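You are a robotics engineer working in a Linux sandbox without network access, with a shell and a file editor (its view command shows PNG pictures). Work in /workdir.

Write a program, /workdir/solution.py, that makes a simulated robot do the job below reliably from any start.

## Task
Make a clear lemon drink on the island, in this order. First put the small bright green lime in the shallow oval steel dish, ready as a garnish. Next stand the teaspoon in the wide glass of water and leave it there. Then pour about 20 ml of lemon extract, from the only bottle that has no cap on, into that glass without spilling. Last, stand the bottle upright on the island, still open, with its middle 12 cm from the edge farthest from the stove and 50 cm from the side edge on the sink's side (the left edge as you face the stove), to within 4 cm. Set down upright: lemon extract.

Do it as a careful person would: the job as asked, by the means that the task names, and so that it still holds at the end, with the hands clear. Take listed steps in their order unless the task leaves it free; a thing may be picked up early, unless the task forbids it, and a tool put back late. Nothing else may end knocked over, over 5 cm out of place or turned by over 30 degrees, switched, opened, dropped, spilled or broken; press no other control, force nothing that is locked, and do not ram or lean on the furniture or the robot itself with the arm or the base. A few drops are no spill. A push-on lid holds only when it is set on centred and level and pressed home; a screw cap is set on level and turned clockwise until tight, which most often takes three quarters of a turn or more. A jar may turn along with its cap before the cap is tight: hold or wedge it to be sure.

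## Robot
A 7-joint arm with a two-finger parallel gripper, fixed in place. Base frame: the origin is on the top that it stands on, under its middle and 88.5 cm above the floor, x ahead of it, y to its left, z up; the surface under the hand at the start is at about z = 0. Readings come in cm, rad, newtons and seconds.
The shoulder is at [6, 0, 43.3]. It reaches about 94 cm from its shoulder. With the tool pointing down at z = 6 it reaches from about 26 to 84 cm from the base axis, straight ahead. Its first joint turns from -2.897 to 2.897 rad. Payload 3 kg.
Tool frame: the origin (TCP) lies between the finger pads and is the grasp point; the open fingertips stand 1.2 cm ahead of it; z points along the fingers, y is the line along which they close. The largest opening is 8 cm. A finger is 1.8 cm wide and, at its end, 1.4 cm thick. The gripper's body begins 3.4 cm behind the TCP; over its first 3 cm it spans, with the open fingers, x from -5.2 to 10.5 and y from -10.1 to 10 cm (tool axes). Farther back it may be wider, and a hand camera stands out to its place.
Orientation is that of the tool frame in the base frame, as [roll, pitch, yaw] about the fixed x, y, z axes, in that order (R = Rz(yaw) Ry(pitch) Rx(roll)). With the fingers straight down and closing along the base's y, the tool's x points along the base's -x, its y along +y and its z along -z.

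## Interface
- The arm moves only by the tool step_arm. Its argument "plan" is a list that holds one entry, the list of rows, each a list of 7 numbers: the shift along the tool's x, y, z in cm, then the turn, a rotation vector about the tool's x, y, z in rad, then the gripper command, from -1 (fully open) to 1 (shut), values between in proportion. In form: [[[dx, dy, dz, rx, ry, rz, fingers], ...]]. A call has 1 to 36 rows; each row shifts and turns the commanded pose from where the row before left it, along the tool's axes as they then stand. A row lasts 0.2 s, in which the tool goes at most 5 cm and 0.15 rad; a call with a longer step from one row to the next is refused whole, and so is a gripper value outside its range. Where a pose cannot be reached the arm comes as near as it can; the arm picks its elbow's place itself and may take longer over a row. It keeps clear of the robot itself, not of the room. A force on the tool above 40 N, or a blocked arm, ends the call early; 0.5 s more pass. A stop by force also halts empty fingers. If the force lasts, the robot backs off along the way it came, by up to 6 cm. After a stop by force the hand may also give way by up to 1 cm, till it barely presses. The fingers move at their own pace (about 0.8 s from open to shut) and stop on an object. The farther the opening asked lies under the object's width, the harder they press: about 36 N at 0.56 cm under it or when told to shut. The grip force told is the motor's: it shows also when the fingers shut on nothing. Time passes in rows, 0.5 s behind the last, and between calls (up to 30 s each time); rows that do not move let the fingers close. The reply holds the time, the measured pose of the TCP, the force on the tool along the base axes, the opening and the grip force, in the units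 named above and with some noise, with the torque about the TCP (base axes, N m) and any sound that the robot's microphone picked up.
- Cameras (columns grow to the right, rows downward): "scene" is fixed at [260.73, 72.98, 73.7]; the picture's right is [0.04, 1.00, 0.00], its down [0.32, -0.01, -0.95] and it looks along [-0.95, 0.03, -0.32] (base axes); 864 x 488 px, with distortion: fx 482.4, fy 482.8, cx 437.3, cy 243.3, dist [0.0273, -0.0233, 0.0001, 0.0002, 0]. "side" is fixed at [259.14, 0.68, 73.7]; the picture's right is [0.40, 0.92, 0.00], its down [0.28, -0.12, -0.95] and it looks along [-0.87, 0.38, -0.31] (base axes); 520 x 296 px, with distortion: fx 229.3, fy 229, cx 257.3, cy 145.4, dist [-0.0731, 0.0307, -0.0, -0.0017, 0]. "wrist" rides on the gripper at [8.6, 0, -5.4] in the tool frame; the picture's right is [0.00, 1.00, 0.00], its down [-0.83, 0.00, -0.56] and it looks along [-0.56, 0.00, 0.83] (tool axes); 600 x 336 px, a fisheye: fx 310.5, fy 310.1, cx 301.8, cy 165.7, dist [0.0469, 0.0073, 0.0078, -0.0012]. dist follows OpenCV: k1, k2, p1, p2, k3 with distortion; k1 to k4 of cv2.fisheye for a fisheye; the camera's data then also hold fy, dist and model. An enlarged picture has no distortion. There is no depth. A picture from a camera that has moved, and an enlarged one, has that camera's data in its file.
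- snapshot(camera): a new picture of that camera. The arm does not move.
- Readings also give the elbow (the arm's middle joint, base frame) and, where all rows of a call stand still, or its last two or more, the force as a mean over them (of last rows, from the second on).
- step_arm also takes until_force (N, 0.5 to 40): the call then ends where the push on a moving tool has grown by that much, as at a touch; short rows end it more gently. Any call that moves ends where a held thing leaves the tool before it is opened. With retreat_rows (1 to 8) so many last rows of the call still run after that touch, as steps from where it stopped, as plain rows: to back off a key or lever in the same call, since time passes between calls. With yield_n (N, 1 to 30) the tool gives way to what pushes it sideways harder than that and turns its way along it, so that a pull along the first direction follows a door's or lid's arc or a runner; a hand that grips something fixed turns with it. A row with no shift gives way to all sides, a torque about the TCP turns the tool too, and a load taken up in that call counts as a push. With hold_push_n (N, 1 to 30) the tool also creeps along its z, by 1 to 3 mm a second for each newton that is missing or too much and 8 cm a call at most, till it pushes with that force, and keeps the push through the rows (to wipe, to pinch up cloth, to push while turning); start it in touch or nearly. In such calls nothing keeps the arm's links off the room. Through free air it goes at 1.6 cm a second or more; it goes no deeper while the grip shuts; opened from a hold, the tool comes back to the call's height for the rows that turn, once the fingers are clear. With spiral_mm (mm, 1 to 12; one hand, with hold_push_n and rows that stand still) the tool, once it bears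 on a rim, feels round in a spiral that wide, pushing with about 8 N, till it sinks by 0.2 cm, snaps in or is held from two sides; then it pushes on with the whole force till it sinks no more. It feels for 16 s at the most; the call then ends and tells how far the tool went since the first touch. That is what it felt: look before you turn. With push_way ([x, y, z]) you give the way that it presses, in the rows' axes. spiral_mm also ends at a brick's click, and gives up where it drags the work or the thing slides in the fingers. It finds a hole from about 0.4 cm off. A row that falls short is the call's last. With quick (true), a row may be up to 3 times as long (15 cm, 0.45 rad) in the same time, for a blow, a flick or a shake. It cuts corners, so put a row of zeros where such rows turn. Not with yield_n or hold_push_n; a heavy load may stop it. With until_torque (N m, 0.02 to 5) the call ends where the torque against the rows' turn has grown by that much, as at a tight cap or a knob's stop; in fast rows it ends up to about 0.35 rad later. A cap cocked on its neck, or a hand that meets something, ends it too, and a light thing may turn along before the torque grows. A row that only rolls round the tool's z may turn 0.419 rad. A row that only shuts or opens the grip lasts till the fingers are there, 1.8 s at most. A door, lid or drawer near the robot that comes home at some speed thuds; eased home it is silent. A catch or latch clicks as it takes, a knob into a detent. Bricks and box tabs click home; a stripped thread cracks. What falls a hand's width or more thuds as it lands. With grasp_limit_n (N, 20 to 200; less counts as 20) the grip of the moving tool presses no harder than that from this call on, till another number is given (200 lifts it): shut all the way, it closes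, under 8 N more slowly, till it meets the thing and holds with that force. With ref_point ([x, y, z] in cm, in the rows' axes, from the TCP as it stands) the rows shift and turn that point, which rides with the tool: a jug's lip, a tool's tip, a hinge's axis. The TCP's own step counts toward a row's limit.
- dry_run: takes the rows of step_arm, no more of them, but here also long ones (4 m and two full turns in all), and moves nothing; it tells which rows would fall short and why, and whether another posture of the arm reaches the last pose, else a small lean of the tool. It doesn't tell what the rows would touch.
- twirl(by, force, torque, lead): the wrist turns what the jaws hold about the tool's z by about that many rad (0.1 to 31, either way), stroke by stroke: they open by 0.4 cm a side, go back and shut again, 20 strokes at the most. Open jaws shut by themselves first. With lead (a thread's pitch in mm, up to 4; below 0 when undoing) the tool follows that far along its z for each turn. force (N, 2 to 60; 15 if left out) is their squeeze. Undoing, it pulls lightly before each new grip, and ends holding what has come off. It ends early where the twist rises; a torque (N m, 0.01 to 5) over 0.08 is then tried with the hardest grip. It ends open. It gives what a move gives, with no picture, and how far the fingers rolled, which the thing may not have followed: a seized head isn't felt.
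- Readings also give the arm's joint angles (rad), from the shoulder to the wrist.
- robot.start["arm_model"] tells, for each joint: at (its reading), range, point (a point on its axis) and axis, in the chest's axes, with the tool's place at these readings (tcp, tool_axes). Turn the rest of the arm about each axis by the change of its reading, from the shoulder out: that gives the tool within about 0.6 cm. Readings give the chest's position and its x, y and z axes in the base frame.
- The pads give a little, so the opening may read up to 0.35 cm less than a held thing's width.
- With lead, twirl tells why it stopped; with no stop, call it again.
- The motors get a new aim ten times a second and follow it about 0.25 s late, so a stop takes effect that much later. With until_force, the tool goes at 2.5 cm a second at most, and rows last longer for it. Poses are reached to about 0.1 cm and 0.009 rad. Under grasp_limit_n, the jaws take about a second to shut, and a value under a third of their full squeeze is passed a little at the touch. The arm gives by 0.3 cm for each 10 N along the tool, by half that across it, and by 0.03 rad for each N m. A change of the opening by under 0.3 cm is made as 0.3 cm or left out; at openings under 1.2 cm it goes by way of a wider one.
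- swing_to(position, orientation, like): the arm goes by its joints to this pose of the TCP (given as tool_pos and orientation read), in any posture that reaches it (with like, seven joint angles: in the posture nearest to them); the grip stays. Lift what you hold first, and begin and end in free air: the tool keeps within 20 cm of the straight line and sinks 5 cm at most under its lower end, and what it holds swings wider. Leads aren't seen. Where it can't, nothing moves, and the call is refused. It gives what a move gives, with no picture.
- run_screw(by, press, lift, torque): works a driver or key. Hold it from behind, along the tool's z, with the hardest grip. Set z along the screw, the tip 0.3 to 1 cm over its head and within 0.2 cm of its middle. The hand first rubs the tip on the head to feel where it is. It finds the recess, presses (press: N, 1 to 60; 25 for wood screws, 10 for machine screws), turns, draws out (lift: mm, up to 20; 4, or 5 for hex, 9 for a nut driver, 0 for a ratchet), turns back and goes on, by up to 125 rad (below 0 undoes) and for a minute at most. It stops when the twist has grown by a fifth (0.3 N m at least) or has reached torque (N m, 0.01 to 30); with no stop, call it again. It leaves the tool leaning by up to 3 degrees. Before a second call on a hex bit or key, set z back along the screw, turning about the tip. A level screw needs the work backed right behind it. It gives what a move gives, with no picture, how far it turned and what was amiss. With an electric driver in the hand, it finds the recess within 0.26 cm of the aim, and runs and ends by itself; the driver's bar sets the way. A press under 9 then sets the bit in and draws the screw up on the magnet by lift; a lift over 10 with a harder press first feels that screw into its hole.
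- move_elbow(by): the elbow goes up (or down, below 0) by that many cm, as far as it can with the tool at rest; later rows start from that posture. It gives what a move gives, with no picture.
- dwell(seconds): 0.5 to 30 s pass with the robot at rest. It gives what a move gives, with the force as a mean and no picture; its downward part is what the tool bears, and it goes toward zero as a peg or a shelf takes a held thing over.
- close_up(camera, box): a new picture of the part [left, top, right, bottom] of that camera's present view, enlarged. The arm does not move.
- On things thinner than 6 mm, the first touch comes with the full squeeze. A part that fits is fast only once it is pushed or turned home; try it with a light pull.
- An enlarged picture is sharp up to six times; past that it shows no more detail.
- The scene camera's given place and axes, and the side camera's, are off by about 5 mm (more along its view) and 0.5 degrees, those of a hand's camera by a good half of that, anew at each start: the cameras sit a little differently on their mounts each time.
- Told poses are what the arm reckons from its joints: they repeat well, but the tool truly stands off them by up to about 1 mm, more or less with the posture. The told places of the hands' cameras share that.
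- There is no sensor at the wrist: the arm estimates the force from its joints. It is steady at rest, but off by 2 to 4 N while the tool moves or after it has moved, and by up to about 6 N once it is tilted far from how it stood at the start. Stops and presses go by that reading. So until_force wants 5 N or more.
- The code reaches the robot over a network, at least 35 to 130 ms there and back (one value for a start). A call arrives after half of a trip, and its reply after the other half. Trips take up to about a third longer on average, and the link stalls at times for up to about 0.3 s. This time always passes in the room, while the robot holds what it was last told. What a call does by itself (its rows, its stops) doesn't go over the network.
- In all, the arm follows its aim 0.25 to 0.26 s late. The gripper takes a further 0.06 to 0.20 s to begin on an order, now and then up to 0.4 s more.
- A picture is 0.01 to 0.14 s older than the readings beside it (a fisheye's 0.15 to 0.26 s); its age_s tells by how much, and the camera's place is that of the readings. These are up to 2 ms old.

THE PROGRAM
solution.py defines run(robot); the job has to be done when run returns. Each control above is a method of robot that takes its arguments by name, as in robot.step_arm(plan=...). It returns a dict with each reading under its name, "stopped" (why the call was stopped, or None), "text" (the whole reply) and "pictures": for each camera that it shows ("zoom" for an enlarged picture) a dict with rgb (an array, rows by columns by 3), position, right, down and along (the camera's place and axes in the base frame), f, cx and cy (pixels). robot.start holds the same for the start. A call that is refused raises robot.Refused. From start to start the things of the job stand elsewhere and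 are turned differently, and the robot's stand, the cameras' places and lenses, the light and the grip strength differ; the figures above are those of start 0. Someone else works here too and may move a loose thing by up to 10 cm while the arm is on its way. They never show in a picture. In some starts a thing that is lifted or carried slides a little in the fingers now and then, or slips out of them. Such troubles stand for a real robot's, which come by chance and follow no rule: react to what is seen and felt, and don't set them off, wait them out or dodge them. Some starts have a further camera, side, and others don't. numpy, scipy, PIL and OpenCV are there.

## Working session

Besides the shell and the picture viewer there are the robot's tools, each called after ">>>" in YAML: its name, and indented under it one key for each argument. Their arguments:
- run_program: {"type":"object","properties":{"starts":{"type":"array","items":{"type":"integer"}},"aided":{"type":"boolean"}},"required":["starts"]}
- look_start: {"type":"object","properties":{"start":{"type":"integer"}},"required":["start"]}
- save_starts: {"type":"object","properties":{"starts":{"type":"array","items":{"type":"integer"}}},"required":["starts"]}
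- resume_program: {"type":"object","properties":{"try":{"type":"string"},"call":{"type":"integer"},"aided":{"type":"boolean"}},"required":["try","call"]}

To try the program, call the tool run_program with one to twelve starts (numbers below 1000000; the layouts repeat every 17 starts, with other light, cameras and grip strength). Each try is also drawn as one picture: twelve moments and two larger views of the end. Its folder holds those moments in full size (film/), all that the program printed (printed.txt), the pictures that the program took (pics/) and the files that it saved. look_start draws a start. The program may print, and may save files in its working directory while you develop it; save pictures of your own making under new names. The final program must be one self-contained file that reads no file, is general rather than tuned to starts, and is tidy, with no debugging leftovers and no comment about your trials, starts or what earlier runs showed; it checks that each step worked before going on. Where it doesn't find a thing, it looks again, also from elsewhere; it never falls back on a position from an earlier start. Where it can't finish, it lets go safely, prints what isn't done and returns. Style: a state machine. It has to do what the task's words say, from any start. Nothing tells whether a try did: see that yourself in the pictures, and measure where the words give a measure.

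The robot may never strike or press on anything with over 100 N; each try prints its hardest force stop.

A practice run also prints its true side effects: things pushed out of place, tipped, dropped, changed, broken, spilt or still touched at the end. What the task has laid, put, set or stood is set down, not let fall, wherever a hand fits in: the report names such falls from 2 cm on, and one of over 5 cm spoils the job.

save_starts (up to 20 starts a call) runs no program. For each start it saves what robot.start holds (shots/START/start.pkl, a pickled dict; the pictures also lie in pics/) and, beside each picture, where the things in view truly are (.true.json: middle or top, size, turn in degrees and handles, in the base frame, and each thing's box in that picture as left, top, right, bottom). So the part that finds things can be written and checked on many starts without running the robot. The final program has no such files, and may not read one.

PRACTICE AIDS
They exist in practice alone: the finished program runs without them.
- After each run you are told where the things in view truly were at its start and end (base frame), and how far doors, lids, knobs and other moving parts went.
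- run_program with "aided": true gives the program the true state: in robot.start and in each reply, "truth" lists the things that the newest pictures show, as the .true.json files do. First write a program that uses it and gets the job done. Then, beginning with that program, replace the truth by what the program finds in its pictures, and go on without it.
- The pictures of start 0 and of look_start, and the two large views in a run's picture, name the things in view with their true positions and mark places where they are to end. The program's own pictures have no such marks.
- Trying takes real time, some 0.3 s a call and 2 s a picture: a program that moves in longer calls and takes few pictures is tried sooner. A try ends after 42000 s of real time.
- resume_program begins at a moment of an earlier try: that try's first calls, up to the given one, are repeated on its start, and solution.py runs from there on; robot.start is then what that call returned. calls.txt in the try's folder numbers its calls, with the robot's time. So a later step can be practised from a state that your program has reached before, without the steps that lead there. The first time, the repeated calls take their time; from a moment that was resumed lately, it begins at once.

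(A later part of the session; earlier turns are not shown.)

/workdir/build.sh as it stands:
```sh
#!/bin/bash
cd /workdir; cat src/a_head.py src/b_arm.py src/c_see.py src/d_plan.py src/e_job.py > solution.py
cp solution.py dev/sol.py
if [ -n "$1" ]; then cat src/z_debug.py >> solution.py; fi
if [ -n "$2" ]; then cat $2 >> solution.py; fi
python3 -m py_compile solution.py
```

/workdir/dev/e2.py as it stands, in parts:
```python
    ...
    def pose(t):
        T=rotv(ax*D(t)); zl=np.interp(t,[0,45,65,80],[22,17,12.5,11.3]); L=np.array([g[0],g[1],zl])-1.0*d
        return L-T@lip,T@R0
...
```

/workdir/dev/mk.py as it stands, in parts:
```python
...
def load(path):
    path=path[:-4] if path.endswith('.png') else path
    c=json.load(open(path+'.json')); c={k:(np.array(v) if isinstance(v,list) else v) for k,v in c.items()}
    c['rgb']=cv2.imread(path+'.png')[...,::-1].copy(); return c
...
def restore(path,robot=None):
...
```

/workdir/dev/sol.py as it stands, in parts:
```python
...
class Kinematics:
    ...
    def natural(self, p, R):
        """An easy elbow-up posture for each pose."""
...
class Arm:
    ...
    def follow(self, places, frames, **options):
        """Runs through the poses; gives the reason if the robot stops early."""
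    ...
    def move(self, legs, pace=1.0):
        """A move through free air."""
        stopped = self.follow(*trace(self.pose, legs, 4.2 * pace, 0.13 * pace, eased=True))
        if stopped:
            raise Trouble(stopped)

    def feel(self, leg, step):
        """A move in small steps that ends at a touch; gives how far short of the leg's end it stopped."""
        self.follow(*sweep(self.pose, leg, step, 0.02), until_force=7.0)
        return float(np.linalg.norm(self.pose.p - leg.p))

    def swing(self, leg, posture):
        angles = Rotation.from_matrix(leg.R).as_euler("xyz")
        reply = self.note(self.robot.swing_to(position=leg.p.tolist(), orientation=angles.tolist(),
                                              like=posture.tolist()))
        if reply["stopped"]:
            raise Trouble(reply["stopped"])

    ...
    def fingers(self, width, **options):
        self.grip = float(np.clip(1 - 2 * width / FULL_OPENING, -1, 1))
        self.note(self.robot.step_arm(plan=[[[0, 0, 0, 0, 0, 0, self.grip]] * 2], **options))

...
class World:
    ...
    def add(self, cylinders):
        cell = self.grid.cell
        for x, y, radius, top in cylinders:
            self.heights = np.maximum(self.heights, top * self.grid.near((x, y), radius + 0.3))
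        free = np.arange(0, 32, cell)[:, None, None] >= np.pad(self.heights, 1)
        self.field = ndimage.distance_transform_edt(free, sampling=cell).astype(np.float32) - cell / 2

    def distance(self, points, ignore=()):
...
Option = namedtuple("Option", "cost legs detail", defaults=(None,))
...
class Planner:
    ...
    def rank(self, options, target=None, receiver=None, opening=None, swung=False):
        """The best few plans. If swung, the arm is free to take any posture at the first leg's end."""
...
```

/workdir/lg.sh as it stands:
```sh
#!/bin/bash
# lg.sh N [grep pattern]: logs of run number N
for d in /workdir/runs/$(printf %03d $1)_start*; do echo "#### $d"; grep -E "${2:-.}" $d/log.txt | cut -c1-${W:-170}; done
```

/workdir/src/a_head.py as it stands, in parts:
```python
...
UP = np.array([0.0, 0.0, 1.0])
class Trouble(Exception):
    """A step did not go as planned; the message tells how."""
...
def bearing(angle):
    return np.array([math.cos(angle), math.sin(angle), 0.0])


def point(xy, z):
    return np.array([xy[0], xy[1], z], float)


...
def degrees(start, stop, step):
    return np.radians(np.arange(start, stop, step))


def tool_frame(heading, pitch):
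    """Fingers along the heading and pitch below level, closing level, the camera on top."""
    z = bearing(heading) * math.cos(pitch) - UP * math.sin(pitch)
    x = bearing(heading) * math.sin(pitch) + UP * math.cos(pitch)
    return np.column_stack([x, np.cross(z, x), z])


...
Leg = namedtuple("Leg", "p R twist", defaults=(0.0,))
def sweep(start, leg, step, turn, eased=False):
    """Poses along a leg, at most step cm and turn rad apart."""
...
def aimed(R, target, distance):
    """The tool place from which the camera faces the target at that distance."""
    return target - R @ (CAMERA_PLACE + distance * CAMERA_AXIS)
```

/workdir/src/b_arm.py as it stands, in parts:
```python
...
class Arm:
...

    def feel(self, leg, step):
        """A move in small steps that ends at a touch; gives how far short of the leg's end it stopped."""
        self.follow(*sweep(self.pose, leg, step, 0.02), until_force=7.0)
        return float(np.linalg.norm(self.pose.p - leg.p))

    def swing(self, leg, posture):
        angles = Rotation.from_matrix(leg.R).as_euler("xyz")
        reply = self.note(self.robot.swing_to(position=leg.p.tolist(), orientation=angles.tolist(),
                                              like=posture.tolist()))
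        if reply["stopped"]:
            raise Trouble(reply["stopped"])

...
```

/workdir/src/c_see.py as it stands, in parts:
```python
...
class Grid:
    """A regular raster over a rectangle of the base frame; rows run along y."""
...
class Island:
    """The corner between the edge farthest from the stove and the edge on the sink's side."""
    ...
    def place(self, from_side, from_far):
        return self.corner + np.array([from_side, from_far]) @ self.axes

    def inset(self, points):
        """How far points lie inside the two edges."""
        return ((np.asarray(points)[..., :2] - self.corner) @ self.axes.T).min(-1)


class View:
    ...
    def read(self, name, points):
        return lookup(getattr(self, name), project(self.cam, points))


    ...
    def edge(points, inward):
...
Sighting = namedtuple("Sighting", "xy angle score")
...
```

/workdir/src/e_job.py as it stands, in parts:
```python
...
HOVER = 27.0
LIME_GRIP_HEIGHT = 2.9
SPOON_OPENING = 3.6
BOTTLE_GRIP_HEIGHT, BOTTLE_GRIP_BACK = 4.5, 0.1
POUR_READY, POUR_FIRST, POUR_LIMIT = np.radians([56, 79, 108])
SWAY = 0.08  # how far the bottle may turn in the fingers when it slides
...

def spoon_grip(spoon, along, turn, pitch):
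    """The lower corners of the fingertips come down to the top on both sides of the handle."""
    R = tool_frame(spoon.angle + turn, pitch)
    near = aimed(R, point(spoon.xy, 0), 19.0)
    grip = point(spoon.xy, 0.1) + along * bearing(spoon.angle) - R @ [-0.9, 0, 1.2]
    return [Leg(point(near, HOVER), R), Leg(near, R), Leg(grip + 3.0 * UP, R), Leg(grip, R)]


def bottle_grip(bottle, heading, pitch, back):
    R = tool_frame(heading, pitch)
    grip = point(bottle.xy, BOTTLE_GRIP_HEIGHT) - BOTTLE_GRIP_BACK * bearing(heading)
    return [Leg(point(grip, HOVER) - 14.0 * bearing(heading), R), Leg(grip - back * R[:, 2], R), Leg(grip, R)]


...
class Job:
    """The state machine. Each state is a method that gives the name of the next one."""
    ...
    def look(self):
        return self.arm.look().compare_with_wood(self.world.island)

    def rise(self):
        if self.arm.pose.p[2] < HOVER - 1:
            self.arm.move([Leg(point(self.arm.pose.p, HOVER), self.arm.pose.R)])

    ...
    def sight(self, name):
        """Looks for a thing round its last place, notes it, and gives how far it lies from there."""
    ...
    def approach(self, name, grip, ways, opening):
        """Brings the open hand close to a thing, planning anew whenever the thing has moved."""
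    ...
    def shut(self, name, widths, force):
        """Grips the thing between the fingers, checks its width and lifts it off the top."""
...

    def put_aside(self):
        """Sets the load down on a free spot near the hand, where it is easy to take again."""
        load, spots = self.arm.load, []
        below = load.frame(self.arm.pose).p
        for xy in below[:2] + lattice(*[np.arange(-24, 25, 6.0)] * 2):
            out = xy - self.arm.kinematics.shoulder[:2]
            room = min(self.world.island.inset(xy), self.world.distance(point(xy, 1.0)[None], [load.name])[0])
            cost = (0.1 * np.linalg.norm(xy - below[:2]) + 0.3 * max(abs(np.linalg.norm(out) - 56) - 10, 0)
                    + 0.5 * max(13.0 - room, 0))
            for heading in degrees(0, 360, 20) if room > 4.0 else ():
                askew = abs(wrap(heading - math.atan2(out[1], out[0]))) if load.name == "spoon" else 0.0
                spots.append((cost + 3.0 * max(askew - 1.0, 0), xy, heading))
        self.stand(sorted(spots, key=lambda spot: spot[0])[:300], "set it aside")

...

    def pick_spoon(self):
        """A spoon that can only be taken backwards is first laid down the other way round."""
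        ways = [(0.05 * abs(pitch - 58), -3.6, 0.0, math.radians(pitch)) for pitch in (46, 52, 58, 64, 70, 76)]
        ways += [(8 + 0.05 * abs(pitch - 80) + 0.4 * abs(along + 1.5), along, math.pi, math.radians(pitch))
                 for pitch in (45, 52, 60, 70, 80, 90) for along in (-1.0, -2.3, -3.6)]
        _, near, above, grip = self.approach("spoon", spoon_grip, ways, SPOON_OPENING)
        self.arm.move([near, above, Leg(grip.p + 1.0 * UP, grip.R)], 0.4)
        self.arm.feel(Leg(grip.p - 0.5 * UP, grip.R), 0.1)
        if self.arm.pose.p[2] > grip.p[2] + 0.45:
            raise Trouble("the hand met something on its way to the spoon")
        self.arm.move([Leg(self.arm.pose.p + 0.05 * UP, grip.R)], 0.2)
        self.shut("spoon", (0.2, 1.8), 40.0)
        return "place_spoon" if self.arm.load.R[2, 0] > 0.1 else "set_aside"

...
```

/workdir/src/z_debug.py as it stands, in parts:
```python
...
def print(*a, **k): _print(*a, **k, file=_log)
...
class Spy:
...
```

```bash
cd /workdir && W=170 ./lg.sh 17 '^[a-z_]+: |poured|TRUTH|stopped|sound|heard' | grep -v '^$'
```

```text
#### /workdir/runs/017_start55
      [TRUTH t=140.2 lime: [64.7, -55.2, 12.6] -> [72.6, -51.6, 2.7] yaw -160.0 tilt 0]
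pick_spoon: the fingers did not shut on the spoon
      [TRUTH t=178.1 spoon: [47.4, -35.9, 0.7] -> [48.0, -28.9, 0.7] yaw -9.0 tilt 0]
pick_spoon: no clear way to take the spoon
pick_spoon: no clear way to take the spoon
      [TRUTH t=388.0 spoon: [48.0, -28.9, 0.7] -> [48.0, -40.9, 0.7] yaw 0.0 tilt 0]
      [TRUTH t=496.2 spoon: [18.2, -58.3, 7.7] -> [18.3, -58.2, 6.6] yaw 29.0 tilt 56]
   tilt 79.0 level 6.336 poured 0.0
   tilt 83.6 level 6.360 poured 0.9
   tilt 88.0 level 6.464 poured 4.8
   tilt 91.5 level 6.702 poured 13.7
   tilt 92.9 level 6.858 poured 19.7
      [TRUTH t=658.9 bottle: [20.9, -51.7, 12.5] -> [37.6, -54.2, 5.4] yaw 152.0 tilt 0]
#### /workdir/runs/017_start59
      [TRUTH t=141.4 lime: [48.0, -52.2, 12.5] -> [57.6, -52.0, 2.7] yaw -107.0 tilt 0]
      [TRUTH t=210.9 spoon: [25.6, -52.7, 8.0] -> [26.1, -53.0, 6.6] yaw -46.0 tilt 56]
   tilt 79.0 level 6.318 poured 0.0
   tilt 83.6 level 6.346 poured 1.0
   tilt 87.9 level 6.672 poured 13.3
   tilt 89.5 level 6.782 poured 17.4
   tilt 90.1 level 6.860 poured 20.4
      [TRUTH t=383.2 bottle: [21.0, -55.2, 12.5] -> [38.6, -57.9, 5.4] yaw -131.0 tilt 0]
#### /workdir/runs/017_start63
      [TRUTH t=136.7 lime: [62.4, -51.5, 12.6] -> [71.4, -51.0, 2.7] yaw 117.0 tilt 0]
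      [TRUTH t=190.4 spoon: [67.6, -34.6, 0.7] -> [55.6, -34.7, 0.7] yaw -79.0 tilt 0]
      [TRUTH t=297.8 spoon: [26.0, -45.0, 7.9] -> [25.8, -44.2, 6.6] yaw -75.0 tilt 56]
   tilt 79.0 level 6.304 poured 0.0
   tilt 83.6 level 6.314 poured 0.4
   tilt 88.2 level 6.360 poured 2.1
   tilt 92.3 level 6.598 poured 11.0
   tilt 94.3 level 6.768 poured 17.4
   tilt 94.9 level 6.776 poured 17.7
   tilt 96.1 level 6.844 poured 20.3
      [TRUTH t=498.2 bottle: [20.1, -47.0, 12.7] -> [37.8, -44.4, 5.4] yaw 46.0 tilt 0]
#### /workdir/runs/017_start67
      [TRUTH t=133.4 lime: [67.7, -49.4, 12.9] -> [76.0, -44.4, 2.7] yaw 176.0 tilt 0]
      [TRUTH t=184.4 spoon: [52.1, -23.3, 0.7] -> [52.4, -29.6, 0.7] yaw -80.0 tilt 0]
      [TRUTH t=290.3 spoon: [16.4, -39.9, 7.7] -> [16.1, -40.2, 6.6] yaw -132.0 tilt 56]
   tilt 79.0 level 6.298 poured 0.0
   tilt 83.6 level 6.326 poured 1.0
   tilt 87.9 level 6.360 poured 2.3
   tilt 92.0 level 6.678 poured 14.2
   tilt 93.3 level 6.740 poured 16.6
   tilt 94.1 level 6.788 poured 18.4
      [TRUTH t=450.8 bottle: [15.3, -47.3, 12.5] -> [38.1, -44.1, 5.4] yaw -20.0 tilt 0]
#### /workdir/runs/017_start70
place_lime: no clear way to reach the dish
place_lime: no clear way to reach the dish
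      [TRUTH t=152.1 lime: [65.5, -48.6, 12.7] -> [53.3, -42.6, 2.3] yaw -1.0 tilt 0]
      [TRUTH t=246.6 lime: [73.3, -39.8, 12.9] -> [76.0, -48.3, 2.7] yaw 130.0 tilt 30]
      [TRUTH t=302.8 spoon: [47.3, -20.1, 0.7] -> [47.3, -26.0, 0.7] yaw -80.0 tilt 0]
      [TRUTH t=415.3 spoon: [26.1, -37.5, 7.7] -> [25.8, -36.7, 6.6] yaw -72.0 tilt 56]
   tilt 79.0 level 6.310 poured 0.0
   tilt 83.6 level 6.300 poured -0.4
   tilt 88.2 level 6.332 poured 0.8
   tilt 92.6 level 6.664 poured 13.3
   tilt 94.1 level 6.768 poured 17.2
   tilt 94.7 level 6.800 poured 18.4
      [TRUTH t=590.3 bottle: [20.1, -39.6, 12.5] -> [37.6, -43.8, 5.4] yaw -71.0 tilt 0]
#### /workdir/runs/017_start71
      [TRUTH t=131.9 lime: [60.8, -52.7, 12.4] -> [70.7, -54.3, 2.7] yaw 85.0 tilt 30]
      [TRUTH t=178.4 spoon: [62.4, -30.4, 0.7] -> [56.4, -36.7, 0.7] yaw -40.0 tilt 0]
      [TRUTH t=294.0 spoon: [11.0, -60.3, 7.6] -> [10.9, -60.2, 6.6] yaw -17.0 tilt 56]
   tilt 79.0 level 6.396 poured 0.0
   tilt 83.6 level 6.442 poured 1.7
   tilt 87.8 level 6.800 poured 15.2
   tilt 88.9 level 6.910 poured 19.4
      [TRUTH t=434.1 bottle: [15.0, -55.3, 12.4] -> [37.6, -54.2, 5.4] yaw -57.0 tilt 0]
```

```bash
cd /workdir && sed -n '/== pick_lime/,/== check_lime/p' runs/017_start70/log.txt | cut -c1-260 | head -60; echo; sed -n '/== pick_spoon/,/== place_spoon/p' runs/017_start55/log.txt | grep -vE '^   (lime|dish|glass|bottle|corner)' | cut -c1-220 | head -60
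```

```text
== pick_lime call 67 t=76.1
   plan of 64 cpu 0.2: cost 1.05 gap 3.0 head 165 pitch 45 z 9 twist 0 legs 3 detail [ 0. 45.]
   sight #72 lime [ 31.36 -46.32] a165 s0.91 err [-0.24 -0.02] 1 shift 0.09
   sight #75 lime [ 31.32 -46.24] a165 s0.92 err [-0.28  0.06] 1 shift 0.09
   feel short 0.14 at [ 31.32 -46.19   2.77]
   gripped 4.36 [-1.96 -0.    1.97]
== place_lime call 79 t=113.7
   plan of 1512 cpu 0.8: cost 4.44 gap 2.7 head 0 pitch 50 z 13 twist -165 legs 3 detail 0.0
      [held #83 t=123.4 lime off (own axes) [-0.36 -0.   -0.  ] tilt 5 vs 5 open 4.36]
   sight #83 dish [ 75.68 -48.64] a30 s0.96 err [-0.12 -0.04] 2 shift 0.09
   plan: none 3960
place_lime: no clear way to reach the dish
== place_lime call 83 t=123.4
   plan of 1512 cpu 0.6: cost 2.37 gap 2.7 head 0 pitch 50 z 13 twist -0 legs 3 detail 0.0
   sight #87 dish [ 75.64 -48.56] a30 s0.96 err [-0.16  0.04] 2 shift 0.09
   plan: none 3960
place_lime: no clear way to reach the dish
== set_aside call 87 t=128.3
   plan of 6216 cpu 1.1: cost 1.51 gap 2.7 head 0 pitch 45 z 7 twist -0 legs 5 detail Sighting(xy=array([ 53.65, -42.59]), angle=np.float64(0.0), score=0.0)
   feel short 0.03 at [ 53.63 -42.58   6.8 ]
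   feel short 0.81 at [ 53.66 -42.58   2.79]
== survey call 93 t=145.0
      [TRUTH t=152.1 lime: [65.5, -48.6, 12.7] -> [53.3, -42.6, 2.3] yaw -1.0 tilt 0]
   corner [-12.4 -56. ] cpu 14 
   lime [ 53.6 -42.6] a0 s0.86 err [0.3 0. ] 0
   dish [ 75.6 -48.6] a30 s0.92 err [-0.2  0. ] 2
   glass [ 26.  -38.2] a0 s0.34 err [-0.2 -0.3] 0
   bottle [  1.3  -40.18] a0 s0.48 err [-0.1  -0.08] 0
   spoon [ 47.4 -20.2] a201 s0.70 err [ 0.1 -0.1] -1
== pick_lime call 131 t=185.9
   plan of 64 cpu 0.2: cost 0.15 gap 6.5 head -180 pitch 75 z 11 twist 0 legs 3 detail [180.  75.]
   sight #136 lime [ 53.56 -42.64] a0 s0.90 err [ 0.26 -0.04] 0 shift 0.06
   sight #139 lime [ 53.64 -42.56] a-15 s0.91 err [0.34 0.04] -14 shift 0.37
   feel short 0.12 at [ 53.76 -42.53   2.91]
   gripped 4.36 [-0.65 -0.    2.84]
== place_lime call 143 t=221.1
   plan of 1512 cpu 0.8: cost 3.67 gap 6.1 head -75 pitch 50 z 13 twist 120 legs 3 detail 285.0
      [held #147 t=229.1 lime off (own axes) [0.3  0.07 0.05] tilt 25 vs 25 open 4.36]
   sight #147 dish [ 75.68 -48.64] a30 s0.96 err [-0.12 -0.04] 2 shift 0.09
   plan of 3960 cpu 1.2: cost 5.88 gap 2.6 head -65 pitch 46 z 7 twist 10 legs 3 detail None
   feel short 0.06 at [ 74.75 -47.67   5.68]
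   feel short 0.99 at [ 74.83 -47.71   3.36]
== check_lime call 153 t=241.4

== pick_spoon call 96 t=142.1
   plan of 24 cpu 0.1: cost 0.14 gap 2.7 head 0 pitch 58 z 10 twist 0 legs 4 detail [-206.    0.   58.]
   sight #102 spoon [ 47.36 -35.92] a0 s0.86 err [-0.04 -0.02] 0 shift 0.09
   sight #105 spoon [ 47.32 -35.96] a0 s0.87 err [-0.08 -0.06] 0 shift 0.06
   feel short 0.44 at [ 43.79 -35.99   1.53]
pick_spoon: the fingers did not shut on the spoon
== clear_hand call 110 t=166.8
== survey call 112 t=169.1
      [TRUTH t=178.1 spoon: [47.4, -35.9, 0.7] -> [48.0, -28.9, 0.7] yaw -9.0 tilt 0]
   spoon [ 47.8 -28.8] a353 s0.69 err [-0.2  0.1] 2
== pick_spoon call 150 t=210.8
   plan: none 24
pick_spoon: no clear way to take the spoon
== clear_hand call 151 t=227.2
== survey call 151 t=227.2
   spoon [ 47.8 -28.8] a352 s0.72 err [-0.2  0.1] 1
== pick_spoon call 188 t=264.6
   plan: none 24
pick_spoon: no clear way to take the spoon
== clear_hand call 189 t=280.9
== survey call 189 t=280.9
   spoon [ 48. -29.] a352 s0.69 err [ 0.  -0.1] 1
== pick_spoon call 226 t=321.6
   plan of 24 cpu 0.1: cost 23.44 gap 0.2 head 172 pitch 90 z 10 twist 0 legs 4 detail [-206.  180.   90.]
   sight #231 spoon [ 47.96 -28.92] a351 s0.81 err [-0.04 -0.02] 0 shift 0.19
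   sight #234 spoon [ 47.8  -28.72] a352 s0.85 err [-0.2   0.18] 1 shift 0.36
   feel short 0.45 at [ 43.31 -28.07   1.25]
   gripped 0.84 [-4.51  0.    1.29]
== set_aside call 240 t=361.0
   plan of 5304 cpu 4.8: cost 4.41 gap 1.1 head -180 pitch 90 z 12 twist 8 legs 5 detail Sighting(xy=array([ 47.78, -40.71]), angle=np.float64(0.0), score=0.0)
   feel short 0.08 at [ 43.31 -40.77   5.31]
   feel short 0.79 at [ 43.32 -40.83   1.25]
== survey call 246 t=382.4
      [TRUTH t=388.0 spoon: [48.0, -28.9, 0.7] -> [48.0, -40.9, 0.7] yaw 0.0 tilt 0]
   spoon [ 48. -41.] a0 s0.77 err [ 0.  -0.1] 0
== pick_spoon call 284 t=422.3
   plan of 24 cpu 0.1: cost 0.36 gap 2.9 head 0 pitch 52 z 9 twist 0 legs 4 detail [-206.    0.   52.]
   sight #289 spoon [ 47.84 -40.92] a0 s0.87 err [-0.16 -0.02] 0 shift 0.18
   sight #292 spoon [ 47.92 -40.96] a0 s0.88 err [-0.08 -0.06] 0 shift 0.09
   feel short 0.44 at [ 44.26 -41.     1.54]
   gripped 0.72 [ 1.91 -0.    3.46]
== place_spoon call 298 t=462.2
```

```bash
cd /workdir; grep -hE "did not shut|does not stay|does not show|shift ([3-9]|1[0-9])\.[0-9]+$" -H runs/01[0-7]_*/log.txt | cut -c1-150 | sed 's/runs.//; s/.log.txt//' | awk '!/dish|lime \[/ || /shift/' | head -40; ls runs/01[1-7]_*/state_*pick_spoon.pkl | wc -l
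```

```text
010_start1:pick_spoon: the fingers did not shut on the spoon
010_start1:pour: the water's level does not show
010_start1:pour: the water's level does not show
010_start1:pour: the water's level does not show
010_start1:pour: the water's level does not show
010_start1:pour: the water's level does not show
010_start1:pour: the water's level does not show
010_start13:pour: the water's level does not show
010_start13:pour: the water's level does not show
010_start13:pour: the water's level does not show
011_start8:   sight #75 spoon [ 41.14 -42.17] a106 s0.94 err [0.24 0.53] 0 shift 9.96
012_start20:pick_spoon: the fingers did not shut on the spoon
012_start33:pick_spoon: the fingers did not shut on the spoon
013_start38:pick_spoon: the spoon does not show where it was
013_start38:pick_spoon: the spoon does not show where it was
013_start38:pick_spoon: the spoon does not show where it was
013_start38:pick_spoon: the spoon does not show where it was
013_start38:pick_spoon: the spoon does not show where it was
013_start38:pick_spoon: the spoon does not show where it was
013_start38:pick_spoon: the spoon does not show where it was
013_start38:pick_spoon: the spoon does not show where it was
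013_start38:pick_spoon: the spoon does not show where it was
014_start36:pick_spoon: the fingers did not shut on the spoon
014_start38:pour: the water does not show below the bottle
014_start38:pour: the water does not show below the bottle
014_start50:pick_spoon: the fingers did not shut on the spoon
014_start50:pick_spoon: the fingers did not shut on the spoon
014_start50:pick_spoon: the fingers did not shut on the spoon
014_start50:pick_spoon: the fingers did not shut on the spoon
014_start50:pick_spoon: the fingers did not shut on the spoon
014_start54:pick_spoon: the fingers did not shut on the spoon
017_start55:pick_spoon: the fingers did not shut on the spoon
93
```

```bash
cd /workdir && cat > t48.py <<'E'
import sys; sys.path.insert(0,'dev')
from mk import *
rng=np.random.default_rng(int(sys.argv[1]))
files={}
for f in sorted(glob.glob('runs/01[2-7]_*/state_*pick_spoon.pkl'),reverse=True):
    run=os.path.dirname(f); first=sorted(glob.glob(run+'/state_*pick_spoon.pkl'))[0]
    files.setdefault(int(run.split('start')[1])%17,first)
ways = [(0.05 * abs(pitch - 58), -3.6, 0.0, math.radians(pitch)) for pitch in (46, 52, 58, 64, 70, 76)]
ways += [(8 + 0.05 * abs(pitch - 80) + 0.4 * abs(along + 1.5), along, math.pi, math.radians(pitch))
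         for pitch in (45, 52, 60, 70, 80, 90) for along in (-1.0, -2.3, -3.6)]
bad=[]
for k in sorted(files):
    j=restore(files[k]); j.arm.opening=3.6; w=j.world; s0=w.things['spoon']; out=''
    for i in range(16):
        s=Sighting(s0.xy+rng.uniform(6,10)*bearing(i*math.pi/8)[:2], s0.angle+rng.uniform(-.25,.25),1)
        P=point(s.xy,0.5)+np.linspace(-7,7,15)[:,None]*bearing(s.angle)
        if w.distance(P,['spoon']).min()<1.5 or w.island.inset(P).min()<2: out+=' '; continue
        w.things['spoon']=s
        pl=j.planner.rank([Option(c,spoon_grip(s,*y),tuple(y)) for c,*y in ways],target='spoon',swung=True)
        out+='X' if not pl else ('f' if pl[0].detail[1]==0 else 'b').upper() if pl[0].gap<0.6 else ('f' if pl[0].detail[1]==0 else 'b')
        if not pl: bad.append((files[k],s.xy,s.angle))
    print(k,'[%s]'%out,s0.xy-w.island.corner,round(math.degrees(s0.angle)),flush=True)
pickle.dump(bad,open('/tmp/bad.pkl','wb'))
E
timeout 560 python3 t48.py 0
```

```text
0 [   XXXBffffXBfff] [73.4 28.2] 343
1 [ffffffffffffffff] [63.4 21.4] 248
2 [X       Xfffffbb] [59.8 35.8] 201
3 [         ffffff ] [74.4 35.6] 321
4 [fFXFXXbbffffffff] [59.6 30. ] 0
5 [ffffffffffffffff] [58.8 19.6] 186
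6 [ffb b bbffffffff] [60.8 28. ] 231
7 [bbBXBbbfffB    b] [64.4 28.6] 202
8 [        fff     ] [62.  31.6] 111
9 [BbfffffFbbXbbbbb] [56.  19.2] 99
10 [        ffffbff ] [58.8 31.6] 256
11 [F       fffbb   ] [68.6 32.2] 71
12 [XB   bffffbbbXXb] [80.2 21.2] 167
13 [Xff        F   X] [91.  43.4] 329
14 [fbb  b fffffffff] [61.8 28.2] 303
15 [XffFf    XB XX X] [92.6 45. ] 33
16 [XBX  XBBffffffff] [64.8 32.4] 184
```

```bash
cd /workdir && python3 - <<'E'
def sub(f,a,b):
    s=open(f).read(); assert s.count(a)==1,(f,a,s.count(a)); open(f,'w').write(s.replace(a,b))
f='src/e_job.py'
sub(f,'''def spoon_grip(spoon, along, turn, pitch):
    """The lower corners of the fingertips come down to the top on both sides of the handle."""
    R = tool_frame(spoon.angle + turn, pitch)
    near = aimed(R, point(spoon.xy, 0), 19.0)
    grip = point(spoon.xy, 0.1) + along * bearing(spoon.angle) - R @ [-0.9, 0, 1.2]
    return [Leg(point(near, HOVER), R), Leg(near, R), Leg(grip + 3.0 * UP, R), Leg(grip, R)]
''','''def spoon_grip(spoon, along, turn, pitch, stroke=0.0):
    """The lower corners of the fingertips come down to the top on both sides of the handle.

    With a stroke, both come down on one side of it and slide the spoon that far along the hand's heading.
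    """
    R, ahead = tool_frame(spoon.angle + turn, pitch), bearing(spoon.angle + turn)
    near = aimed(R, point(spoon.xy, 0), 19.0)
    grip = point(spoon.xy, 0.1) + along * bearing(spoon.angle) - R @ [-0.9, 0, 1.2]
    down = grip - np.sign(stroke) * (3.0 + 2.8 * abs(math.cos(turn))) * ahead
    return [Leg(p, R) for p in (point(near, HOVER), near, down + 3.0 * UP, down, grip + stroke * ahead)]
''')
sub(f,'''    def put_aside(self):
''','''    def awkwardness(self, name, xy):
        """A cost for leaving a thing out of easy reach, or close to other things or the edge."""
        reach = np.linalg.norm(xy - self.arm.kinematics.shoulder[:2])
        room = min(self.world.island.inset(xy), self.world.distance(point(xy, 1.0)[None], [name])[0])
        return 0.3 * max(abs(reach - 56) - 10, 0) + 0.5 * max(13.0 - room, 0) if room > 3.0 else math.inf

    def spoon_ways(self):
        """Ways to take the spoon forwards or backwards, and ways to slide it out of a tight spot."""
        ways = [(0.05 * abs(pitch - 58), -3.6, 0.0, math.radians(pitch)) for pitch in (46, 52, 58, 64, 70, 76)]
        ways += [(8 + 0.05 * abs(pitch - 80) + 0.4 * abs(along + 1.5), along, math.pi, math.radians(pitch))
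                 for pitch in (45, 52, 60, 70, 80, 90) for along in (-1.0, -2.3, -3.6)]
        xy, angle, _ = self.world.things["spoon"]
        for turn, stroke in itertools.product(np.radians([-125, -107, -90, -73, -55, 55, 73, 90, 107, 125]),
                                              (-10.0, -6.0, 6.0, 10.0)):
            ends = [xy + (stroke * bearing(angle + turn) + along * bearing(angle))[:2] for along in (-6.0, 0.0, 6.0)]
            cost = 15 + 2 * abs(math.cos(turn)) + np.mean([self.awkwardness("spoon", end) for end in ends])
            ways += [(cost, 0.0, turn, pitch, stroke) for pitch in np.radians([35, 45, 60, 80]) if cost < math.inf]
        return ways

    def put_aside(self):
''')
sub(f,'''            room = min(self.world.island.inset(xy), self.world.distance(point(xy, 1.0)[None], [load.name])[0])
            cost = (0.1 * np.linalg.norm(xy - below[:2]) + 0.3 * max(abs(np.linalg.norm(out) - 56) - 10, 0)
                    + 0.5 * max(13.0 - room, 0))
            for heading in degrees(0, 360, 20) if room > 4.0 else ():
''','''            cost = 0.1 * np.linalg.norm(xy - below[:2]) + self.awkwardness(load.name, xy)
            for heading in degrees(0, 360, 20) if cost < math.inf else ():
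''')
s=open(f).read()
a=s.index('''        ways = [(0.05 * abs(pitch - 58), -3.6''',s.index('def pick_spoon')); b=s.index('        self.shut("spoon"')
s=s[:a]+'''        _, near, above, down, end = self.approach("spoon", spoon_grip, self.spoon_ways(), SPOON_OPENING)
        self.arm.move([near, above, Leg(down.p + 1.0 * UP, down.R)], 0.4)
        self.arm.feel(Leg(down.p - 0.5 * UP, down.R), 0.1)
        if self.arm.pose.p[2] > down.p[2] + 0.45:
            raise Trouble("the hand met something on its way to the spoon")
        self.arm.move([Leg(self.arm.pose.p + 0.05 * UP, down.R)], 0.2)
        if np.any(end.p != down.p):
            self.arm.feel(Leg(point(end.p, self.arm.pose.p[2] + 0.1), end.R), 0.4)
            return "survey"
'''+s[b:]
open(f,'w').write(s)
E
cat > t49.py <<'E'
import sys; sys.path.insert(0,'dev')
from mk import *
for f,xy,a in pickle.load(open('/tmp/bad.pkl','rb')):
    j=restore(f); j.arm.opening=3.6; w=j.world; s=Sighting(xy,a,1); out=''
    P=point(s.xy,0.5)+np.linspace(-7,7,15)[:,None]*bearing(s.angle); room=w.distance(P,['spoon']).min()
    for k in range(3):
        w.things['spoon']=s; t=time.time()
        pl=j.planner.rank([Option(c,spoon_grip(s,*y),tuple(y)) for c,*y in j.spoon_ways()],target='spoon',swung=True)
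        if not pl: out+=' NONE'; break
        d=pl[0].detail
        if len(d)==3: out+=' grip%.0f gap %.1f'%(math.degrees(d[1]),pl[0].gap); break
        out+=' rake(%.0f,%.0f,%.0f) g%.1f'%(math.degrees(d[1]),math.degrees(d[2]),d[3],pl[0].gap)
        s=Sighting(s.xy+d[3]*bearing(s.angle+d[1])[:2],s.angle+d[1]-math.copysign(math.pi/2,d[1]),1)
    print(int(f.split('start')[1].split('/')[0])%17,xy.round(),round(math.degrees(a)),'r%.0f room %.1f'%(np.linalg.norm(xy-[6,0]),room),out,flush=True)
E
timeout 560 python3 t49.py
```

```text
0 [ 65. -41.] 350 r71 room 1.7  NONE
0 [ 61. -40.] 355 r69 room 4.7  rake(55,45,-10) g0.3 grip0 gap 3.5
0 [ 58. -40.] 329 r66 room 2.4  rake(90,35,-6) g0.8 grip0 gap 1.5
0 [ 58. -57.] 347 r77 room 4.9  rake(-73,45,-6) g0.7 grip0 gap 1.4
2 [ 55. -20.] 206 r53 room 2.9  rake(-107,45,-10) g1.6 grip0 gap 2.6
2 [ 38. -20.] 201 r38 room 3.9  rake(-90,35,-10) g0.8 grip0 gap 3.5
4 [ 54. -29.] 2 r56 room 5.5  rake(90,45,-10) g1.9 grip0 gap 3.5
4 [ 47. -27.] 4 r49 room 2.5  NONE
4 [ 44. -27.] -4 r46 room 2.7  NONE
7 [ 56. -39.] 201 r64 room 2.5  NONE
9 [ 37. -64.] 95 r71 room 4.5  rake(107,45,-6) g0.3 grip180 gap 1.0
12 [ 77. -35.] 176 r79 room 5.5  NONE
12 [ 71. -44.] 173 r79 room 2.2  NONE
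12 [ 75. -42.] 169 r80 room 4.9  NONE
13 [ 88. -32.] 340 r88 room 3.3  NONE
13 [ 86. -35.] 328 r88 room 1.6  NONE
15 [ 88. -26.] 35 r86 room 8.2  NONE
15 [ 73. -29.] 43 r73 room 2.5  NONE
15 [ 80. -32.] 33 r81 room 2.1  NONE
15 [ 83. -32.] 47 r83 room 2.7  NONE
15 [ 88. -29.] 33 r87 room 5.2  NONE
16 [ 62. -23.] 188 r61 room 2.9  NONE
16 [ 58. -18.] 192 r55 room 2.4  rake(-90,35,-6) g0.2 grip180 gap 1.2
16 [ 50. -17.] 170 r47 room 2.1  NONE
```

```bash
cd /workdir && grep mount runs/017_start55/log.txt && cat > /tmp/x_drag.py <<'E'
def run(robot):
    global JOB
    import sys; sys.path.insert(0,'/workdir/dev')
    base=pickle.load(open('/workdir/shots/4/start.pkl','rb'))
    for k in ('arm_model','chest position'): robot.start.setdefault(k,base[k])
    spy = Spy(robot); JOB = j = spy.job = Job(spy)
    S=pickle.load(open('/workdir/runs/017_start55/state_150_pick_spoon.pkl','rb'))
    w=j.world; w.island=Island((0,0),0); vars(w.island).update(S['island'])
    w.things={k:Sighting(*v) for k,v in S['things'].items()}; j.done=S['done']
    w.grid=Grid(w.island.corner-2,w.island.corner+[116,76],0.5); w.heights=S['heights']; w.add([])
    m=[l for l in open('/workdir/runs/017_start55/log.txt') if 'mount' in l][0].replace('[',' ').replace(']',' ').split()[1:]
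    m=np.array(m,float); m[3:]=np.radians(m[3:]); j.arm.mount_error=m
    a=j.arm
    for head,pitch,stroke in ((90,45,(0,-10,0)),(30,50,(-8,-4,0)),(0,75,(8,-3,0)),(60,38,(0,8,0)),(90,60,(-5,0,0))):
        def grip(spoon):
            R=tool_frame(math.radians(head),math.radians(pitch)); near=aimed(R,point(spoon.xy,0),19.0)
            down=point(spoon.xy,0.9)+4.7*bearing(spoon.angle)-R@[-0.9,0,1.2]
            return [Leg(p,R) for p in (point(near,HOVER),near,down+3*UP,down,down+stroke)]
        j.rise(); a.fingers(0.0); legs=grip(w.things['spoon'])
        a.swing(legs[0],a.kinematics.natural(legs[0].p[None],legs[0].R[None])[0]); j.sight('spoon'); a.move(grip(w.things['spoon'])[1:2],0.7); j.sight('spoon')
        _,near,above,down,end=grip(w.things['spoon'])
        a.move([near,above,Leg(down.p+1.2*UP,down.R)],0.4); a.feel(Leg(down.p-0.9*UP,down.R),0.1)
        print('touch corner z',a.pose.p[2]-down.p[2]+0.9); a.look()
        r=a.follow(*sweep(a.pose,Leg(point(end.p,a.pose.p[2]),end.R),0.6,0.02),hold_push_n=7.0,push_way=(-UP@end.R).tolist())
        print('drag',r,'corner z',a.pose.p[2]-down.p[2]+0.9,a.pose.p-down.p); a.look()
        a.move([Leg(a.pose.p+9*UP,end.R)],0.4)
        w.things['spoon']=w.things['spoon']._replace(xy=w.things['spoon'].xy+stroke[:2]); j.rise(); j.sight('spoon')
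E
./build.sh debug /tmp/x_drag.py; sed -n 148,152p runs/017_start55/calls.txt
```

```text
   mount [-0.16  0.24 -0.01] [ 0.07 -0.09 -0.16]
148 209.7 s swing_to
149 210.8 s dwell
150 211.0 s snapshot
151 227.2 s step_arm
152 228.9 s step_arm
```

>>> resume_program:
  try: "017_start55"
  call: 150
  aided: true

```text
start 55: the program crashed; ended at 243 s after 18 calls; force stops 0; side effects: none; picture: runs/018_start55/film.png
truly, at the start (base frame, cm): lime middle [17.7, -32.2, 2.3], turned 14.0 degrees; steel spoon rest middle [73.9, -52.7, 0.9], turned -118.0 degrees; teaspoon middle [47.4, -35.9, 0.7], turned 0.0 degrees; glass top [19.4, -57.6, 0.9], turned 129.0 degrees; two-tier wire stand middle [164.2, 156.5, 18.1], turned 0.0 degrees; lemon extract bottle middle [1.7, -46.3, 5.4], turned -38.0 degrees; tasting glass middle [19.4, -57.6, 4.6], turned 129.0 degrees; island top top [48.1, -17.5, 0.0], turned 0.0 degrees; avocado middle [41.1, -14.0, 6.0], turned 0.0 degrees; avocado middle [52.2, -19.0, 5.6], turned 0.0 degrees; avocado middle [48.5, -7.1, 5.3], turned 0.0 degrees; avocado middle [57.7, -9.4, 6.0], turned 0.0 degrees; avocado middle [35.7, -18.3, 5.7], turned 0.0 degrees; avocado middle [50.6, -0.5, 6.2], turned 0.0 degrees; avocado middle [42.6, 0.5, 6.4], turned 0.0 degrees; avocado middle [62.9, -19.8, 5.6], turned 0.0 degrees
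truly, at the end (base frame, cm): lime middle [72.6, -51.6, 2.7], turned -160.0 degrees; steel spoon rest middle [73.9, -52.7, 0.9], turned -118.0 degrees; teaspoon middle [48.1, -38.9, 0.7], turned -8.0 degrees; glass top [19.4, -57.6, 0.9], turned 129.0 degrees; two-tier wire stand middle [164.2, 156.5, 18.1], turned 0.0 degrees; lemon extract bottle middle [1.7, -46.3, 5.4], turned -38.0 degrees; tasting glass middle [19.4, -57.6, 4.6], turned 129.0 degrees; island top top [48.1, -17.5, 0.0], turned 0.0 degrees; avocado middle [52.2, -19.0, 5.6], turned 0.0 degrees; avocado middle [62.9, -19.8, 5.6], turned 0.0 degrees; small measuring glass middle [73.5, -35.0, 2.8], turned 0.0 degrees; avocado middle [35.7, -18.3, 5.7], turned 0.0 degrees; avocado middle [41.1, -14.0, 6.0], turned 0.0 degrees; orange concentrate bottle cap middle [84.0, -36.5, 10.3], turned 10.0 degrees; avocado middle [57.7, -9.4, 6.0], turned 0.0 degrees; orange concentrate bottle middle [84.0, -36.5, 5.4], turned 10.0 degrees
Traceback (most recent call last):
  File "solution.py", line 1756, in run
    w.things['spoon']=w.things['spoon']._replace(xy=w.things['spoon'].xy+stroke[:2]); j.rise(); j.sight('spoon')
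                                                                                                ~~~~~~~^^^^^^^^^
  File "solution.py", line 1687, in g
    t = time.process_time(); r = f(self, *a, **k)
                                 ~^^^^^^^^^^^^^^^
  File "solution.py", line 1238, in sight
    raise Trouble(f"the {name} does not show where it was")
<run_path>.Trouble: the spoon does not show where it was
```

```bash
cd /workdir && sed -i "s/; j.rise(); j.sight('spoon')$//" /tmp/x_drag.py && ./build.sh debug /tmp/x_drag.py
```

```text
(no output)
```

>>> resume_program:
  try: "017_start55"
  call: 150
  aided: true

```text
start 55: the program ran to its end; ended at 354 s after 79 calls; force stops 0; side effects: none; picture: runs/019_start55/film.png
truly, at the start (base frame, cm): lime middle [17.7, -32.2, 2.3], turned 14.0 degrees; steel spoon rest middle [73.9, -52.7, 0.9], turned -118.0 degrees; teaspoon middle [47.4, -35.9, 0.7], turned 0.0 degrees; glass top [19.4, -57.6, 0.9], turned 129.0 degrees; two-tier wire stand middle [164.2, 156.5, 18.1], turned 0.0 degrees; lemon extract bottle middle [1.7, -46.3, 5.4], turned -38.0 degrees; tasting glass middle [19.4, -57.6, 4.6], turned 129.0 degrees; island top top [48.1, -17.5, 0.0], turned 0.0 degrees; avocado middle [41.1, -14.0, 6.0], turned 0.0 degrees; avocado middle [52.2, -19.0, 5.6], turned 0.0 degrees; avocado middle [48.5, -7.1, 5.3], turned 0.0 degrees; avocado middle [57.7, -9.4, 6.0], turned 0.0 degrees; avocado middle [35.7, -18.3, 5.7], turned 0.0 degrees; avocado middle [50.6, -0.5, 6.2], turned 0.0 degrees; avocado middle [42.6, 0.5, 6.4], turned 0.0 degrees; avocado middle [62.9, -19.8, 5.6], turned 0.0 degrees
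truly, at the end (base frame, cm): lime middle [72.6, -51.6, 2.7], turned -160.0 degrees; steel spoon rest middle [73.9, -52.7, 0.9], turned -118.0 degrees; teaspoon middle [43.2, -38.1, 0.7], turned -7.0 degrees; glass top [19.4, -57.6, 0.9], turned 129.0 degrees; two-tier wire stand middle [164.2, 156.5, 18.1], turned 0.0 degrees; lemon extract bottle middle [1.7, -46.3, 5.4], turned -38.0 degrees; tasting glass middle [19.4, -57.6, 4.6], turned 129.0 degrees; island top top [48.1, -17.5, 0.0], turned 0.0 degrees; avocado middle [52.2, -19.0, 5.6], turned 0.0 degrees; avocado middle [35.7, -18.3, 5.7], turned 0.0 degrees; avocado middle [62.9, -19.8, 5.6], turned 0.0 degrees; avocado middle [41.1, -14.0, 6.0], turned 0.0 degrees; small measuring glass middle [73.5, -35.0, 2.8], turned 0.0 degrees; avocado middle [57.7, -9.4, 6.0], turned 0.0 degrees; avocado middle [48.5, -7.1, 5.3], turned 0.0 degrees; orange concentrate bottle cap middle [84.0, -36.5, 10.3], turned 10.0 degrees
```

```bash
cd /workdir && grep -vE "feel short" runs/019_start55/log.txt | cut -c1-150
```

```text
   sight #4 spoon [ 48.   -28.96] a351 s0.80 err [ 0.   -0.06] 0 shift 0.47
   sight #7 spoon [ 47.96 -28.88] a352 s0.85 err [-0.04  0.02] 1 shift 0.19
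touch corner z 0.62507575950825
drag None corner z 0.5950757595082502 [  0.15 -10.06  -0.3 ]
      [TRUTH t=237.2 spoon: [47.9, -28.8, 0.7] -> [48.0, -38.8, 0.9] yaw -9.0 tilt 18]
   sight #20 spoon [ 48.04 -38.8 ] a351 s0.81 err [ 0.04 -0.  ] -1 shift 0.22
   sight #23 spoon [ 48.12 -38.96] a350 s0.80 err [ 0.12 -0.16] -2 shift 0.28
touch corner z 0.7422378195393412
drag None corner z 0.732237819539341 [-7.88 -4.06 -0.17]
      [TRUTH t=266.4 spoon: [48.0, -38.8, 0.7] -> [40.2, -42.8, 0.7] yaw -8.0 tilt 18]
   sight #36 spoon [ 40.2  -42.88] a351 s0.82 err [ 0.   -0.08] -1 shift 0.22
   sight #39 spoon [ 39.92 -42.8 ] a351 s0.66 err [-0.28  0.  ] -1 shift 0.29
touch corner z 0.8679518678608492
drag None corner z 0.7279518678608495 [ 7.95 -3.13 -0.17]
      [TRUTH t=294.8 spoon: [40.1, -42.6, 0.7] -> [48.2, -45.8, 1.3] yaw -6.0 tilt 14]
      [TRUTH t=303.5 spoon: [48.2, -45.8, 1.3] -> [48.0, -45.8, 0.7] yaw -6.0 tilt 18]
   sight #52 spoon [ 48.12 -45.84] a353 s0.72 err [ 0.12 -0.04] -1 shift 0.41
   sight #55 spoon [ 48.08 -46.  ] a353 s0.91 err [ 0.08 -0.2 ] -1 shift 0.16
touch corner z 0.6819965513631604
drag None corner z 0.6619965513631604 [ 0.08  7.7  -0.24]
      [TRUTH t=324.4 spoon: [48.0, -45.8, 0.7] -> [48.1, -38.1, 0.7] yaw -6.0 tilt 13]
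   sight #68 spoon [ 47.92 -38.04] a353 s0.84 err [-0.08  0.06] -1 shift 0.16
   sight #71 spoon [ 47.88 -38.08] a353 s0.84 err [-0.12  0.02] -1 shift 0.06
touch corner z 0.6407695154586733
drag None corner z 0.6407695154586733 [-4.75 -0.09 -0.26]
      [TRUTH t=352.1 spoon: [48.0, -38.0, 0.7] -> [43.3, -38.0, 0.7] yaw -7.0 tilt 12]
```

```bash
cd /workdir; python3 - <<'E'
f='src/e_job.py'
s=open(f).read()
def between(a,b,new):
    global s
    i=s.index(a); k=s.index(b,i); s=s[:i]+new+s[k:]
between('def spoon_grip','def bottle_grip','''def spoon_grip(spoon, along, turn, pitch, *drag):
    """The lower corners of the fingertips come down to the top on both sides of the handle.

    Given a drag (x, y), they come down into the bowl instead, and a last leg slides the spoon that far.
    """
    R = tool_frame(spoon.angle + turn, pitch)
    near = aimed(R, point(spoon.xy, 0), 19.0)
    down = point(spoon.xy, 0.8 if drag else 0.1) + along * bearing(spoon.angle) - R @ [-0.9, 0, 1.2]
    legs = [Leg(p, R) for p in (point(near, HOVER), near, down + 3.0 * UP, down)]
    return legs + [Leg(down + point(drag, 0), R)] if drag else legs


''')
between('    def spoon_ways','    def put_aside','''    def spoon_ways(self):
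        """Ways to take the spoon forwards or backwards, and ways to drag it out of a tight spot."""
        ways = [(0.05 * abs(pitch - 58), -3.6, 0.0, math.radians(pitch)) for pitch in (46, 52, 58, 64, 70, 76)]
        ways += [(8 + 0.05 * abs(pitch - 80) + 0.4 * abs(along + 1.5), along, math.pi, math.radians(pitch))
                 for pitch in (45, 52, 60, 70, 80, 90) for along in (-1.0, -2.3, -3.6)]
        xy, angle, _ = self.world.things["spoon"]
        line, drags = point(xy, 1.0) + np.linspace(-7, 7, 8)[:, None] * bearing(angle), []
        for far, direction in itertools.product((7.0, 12.0, 18.0), degrees(0, 360, 20)):
            way = line + np.linspace(0, far, 12)[:, None, None] * bearing(direction)
            rooms = self.world.distance(way, ["spoon"]).min(1)
            if rooms.min() > min(rooms[0] - 0.2, 2.5):
                cost = 0.1 * far + np.mean([self.awkwardness("spoon", place[:2]) for place in way[-1]])
                drags.append((cost, *(far * bearing(direction)[:2])))
        return ways + [(14 + cost, SPOON_BOWL, turn, pitch, *drag) for cost, *drag in sorted(drags)[:4]
                       for turn in degrees(0, 360, 20) for pitch in np.radians([38, 48, 62, 80])]

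''')
between('        _, near, above, down, end =','        self.shut("spoon"','''        _, near, above, down, *drag = self.approach("spoon", spoon_grip, self.spoon_ways(), SPOON_OPENING)
        self.arm.fingers(0.0 if drag else SPOON_OPENING)
        self.arm.move([near, above, Leg(down.p + 1.0 * UP, down.R)], 0.4)
        self.arm.feel(Leg(down.p - 0.5 * UP, down.R), 0.1)
        if drag:
            self.arm.drag(drag[0])
            return "survey"
        if self.arm.pose.p[2] > down.p[2] + 0.45:
            raise Trouble("the hand met something on its way to the spoon")
        self.arm.move([Leg(self.arm.pose.p + 0.05 * UP, down.R)], 0.2)
''')
s=s.replace("SPOON_OPENING = 3.6\n","SPOON_OPENING = 3.6\nSPOON_BOWL = 4.7  # from the spoon's middle\n")
open(f,'w').write(s)
f='src/b_arm.py' if 'def feel' in open('src/b_arm.py').read() else 'src/a_head.py'
s=open(f).read()
s=s.replace('''    def swing(self''','''    def drag(self, leg):
        """A level move that keeps pressing lightly on what lies under the fingertips."""
        level = Leg(point(leg.p, self.pose.p[2]), leg.R)
        stopped = self.follow(*sweep(self.pose, level, 0.6, 0.02), hold_push_n=7.0, push_way=(-UP @ leg.R).tolist())
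        if stopped:
            raise Trouble(stopped)

    def swing(self''')
open(f,'w').write(s)
E
cat > t49.py <<'E'
import sys; sys.path.insert(0,'dev')
from mk import *
for f,xy,a in pickle.load(open('/tmp/bad.pkl','rb')):
    j=restore(f); j.arm.opening=3.6; w=j.world; s=Sighting(xy,a,1); out=''
    P=point(s.xy,0.5)+np.linspace(-7,7,15)[:,None]*bearing(s.angle); room=w.distance(P,['spoon']).min()
    for k in range(3):
        w.things['spoon']=s; t=time.time()
        pl=j.planner.rank([Option(c,spoon_grip(s,*y),tuple(y)) for c,*y in j.spoon_ways()],target='spoon',swung=True)
        if not pl: out+=' NONE'; break
        d=pl[0].detail
        if len(d)==3: out+=' grip%.0f gap %.1f'%(math.degrees(d[1]),pl[0].gap); break
        out+=' drag(%.0f,%.0f,%.0f,%.0f) g%.1f %.1fs'%(math.degrees(d[1]),math.degrees(d[2]),d[3],d[4],pl[0].gap,time.time()-t)
        s=Sighting(s.xy+d[3:],s.angle,1)
    print(int(f.split('start')[1].split('/')[0])%17,xy.round(),round(math.degrees(a)),'r%.0f room %.1f'%(np.linalg.norm(xy-[6,0]),room),out,flush=True)
E
timeout 560 python3 t49.py
```

```text
0 [ 65. -41.] 350 r71 room 1.7  drag(340,80,-17,-6) g1.1 0.4s grip0 gap 2.4
0 [ 61. -40.] 355 r69 room 4.7  drag(300,80,-9,-8) g1.7 0.5s grip0 gap 3.5
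0 [ 58. -40.] 329 r66 room 2.4  drag(80,48,-4,-6) g3.1 0.4s grip0 gap 2.2
0 [ 58. -57.] 347 r77 room 4.9  drag(300,48,-9,8) g2.2 0.4s grip0 gap 3.5
2 [ 55. -20.] 206 r53 room 2.9  drag(40,80,-1,-7) g3.9 0.5s grip0 gap 2.4
2 [ 38. -20.] 201 r38 room 3.9  drag(300,48,9,-8) g2.7 0.3s grip0 gap 2.8
4 [ 54. -29.] 2 r56 room 5.5  drag(60,38,-1,-7) g1.9 0.7s grip0 gap 3.2
4 [ 47. -27.] 4 r49 room 2.5  drag(80,38,-2,-12) g1.9 0.7s grip0 gap 3.5
4 [ 44. -27.] -4 r46 room 2.7  drag(80,38,-2,-12) g1.9 0.7s grip0 gap 3.5
7 [ 56. -39.] 201 r64 room 2.5  drag(220,62,-4,-6) g3.0 0.4s grip0 gap 1.5
9 [ 37. -64.] 95 r71 room 4.5  drag(120,48,2,12) g3.1 0.5s grip0 gap 3.0
12 [ 77. -35.] 176 r79 room 5.5  drag(220,62,-18,0) g3.8 0.4s grip0 gap 2.7
12 [ 71. -44.] 173 r79 room 2.2  drag(100,48,-17,6) g2.2 0.4s grip0 gap 3.5
12 [ 75. -42.] 169 r80 room 4.9  drag(100,62,-17,6) g3.6 0.3s grip0 gap 3.8
13 [ 88. -32.] 340 r88 room 3.3  NONE
13 [ 86. -35.] 328 r88 room 1.6  NONE
15 [ 88. -26.] 35 r86 room 8.2  NONE
15 [ 73. -29.] 43 r73 room 2.5  drag(260,80,-4,-6) g1.5 0.2s grip0 gap 1.8
15 [ 80. -32.] 33 r81 room 2.1  drag(300,62,1,7) g2.2 0.1s grip0 gap 1.8
15 [ 83. -32.] 47 r83 room 2.7  NONE
15 [ 88. -29.] 33 r87 room 5.2  NONE
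16 [ 62. -23.] 188 r61 room 2.9  drag(40,80,-11,-4) g3.5 0.5s grip0 gap 2.9
16 [ 58. -18.] 192 r55 room 2.4  drag(240,48,-6,-10) g3.1 0.4s grip0 gap 3.0
16 [ 50. -17.] 170 r47 room 2.1  drag(280,48,2,-12) g1.9 0.6s grip0 gap 3.5
```

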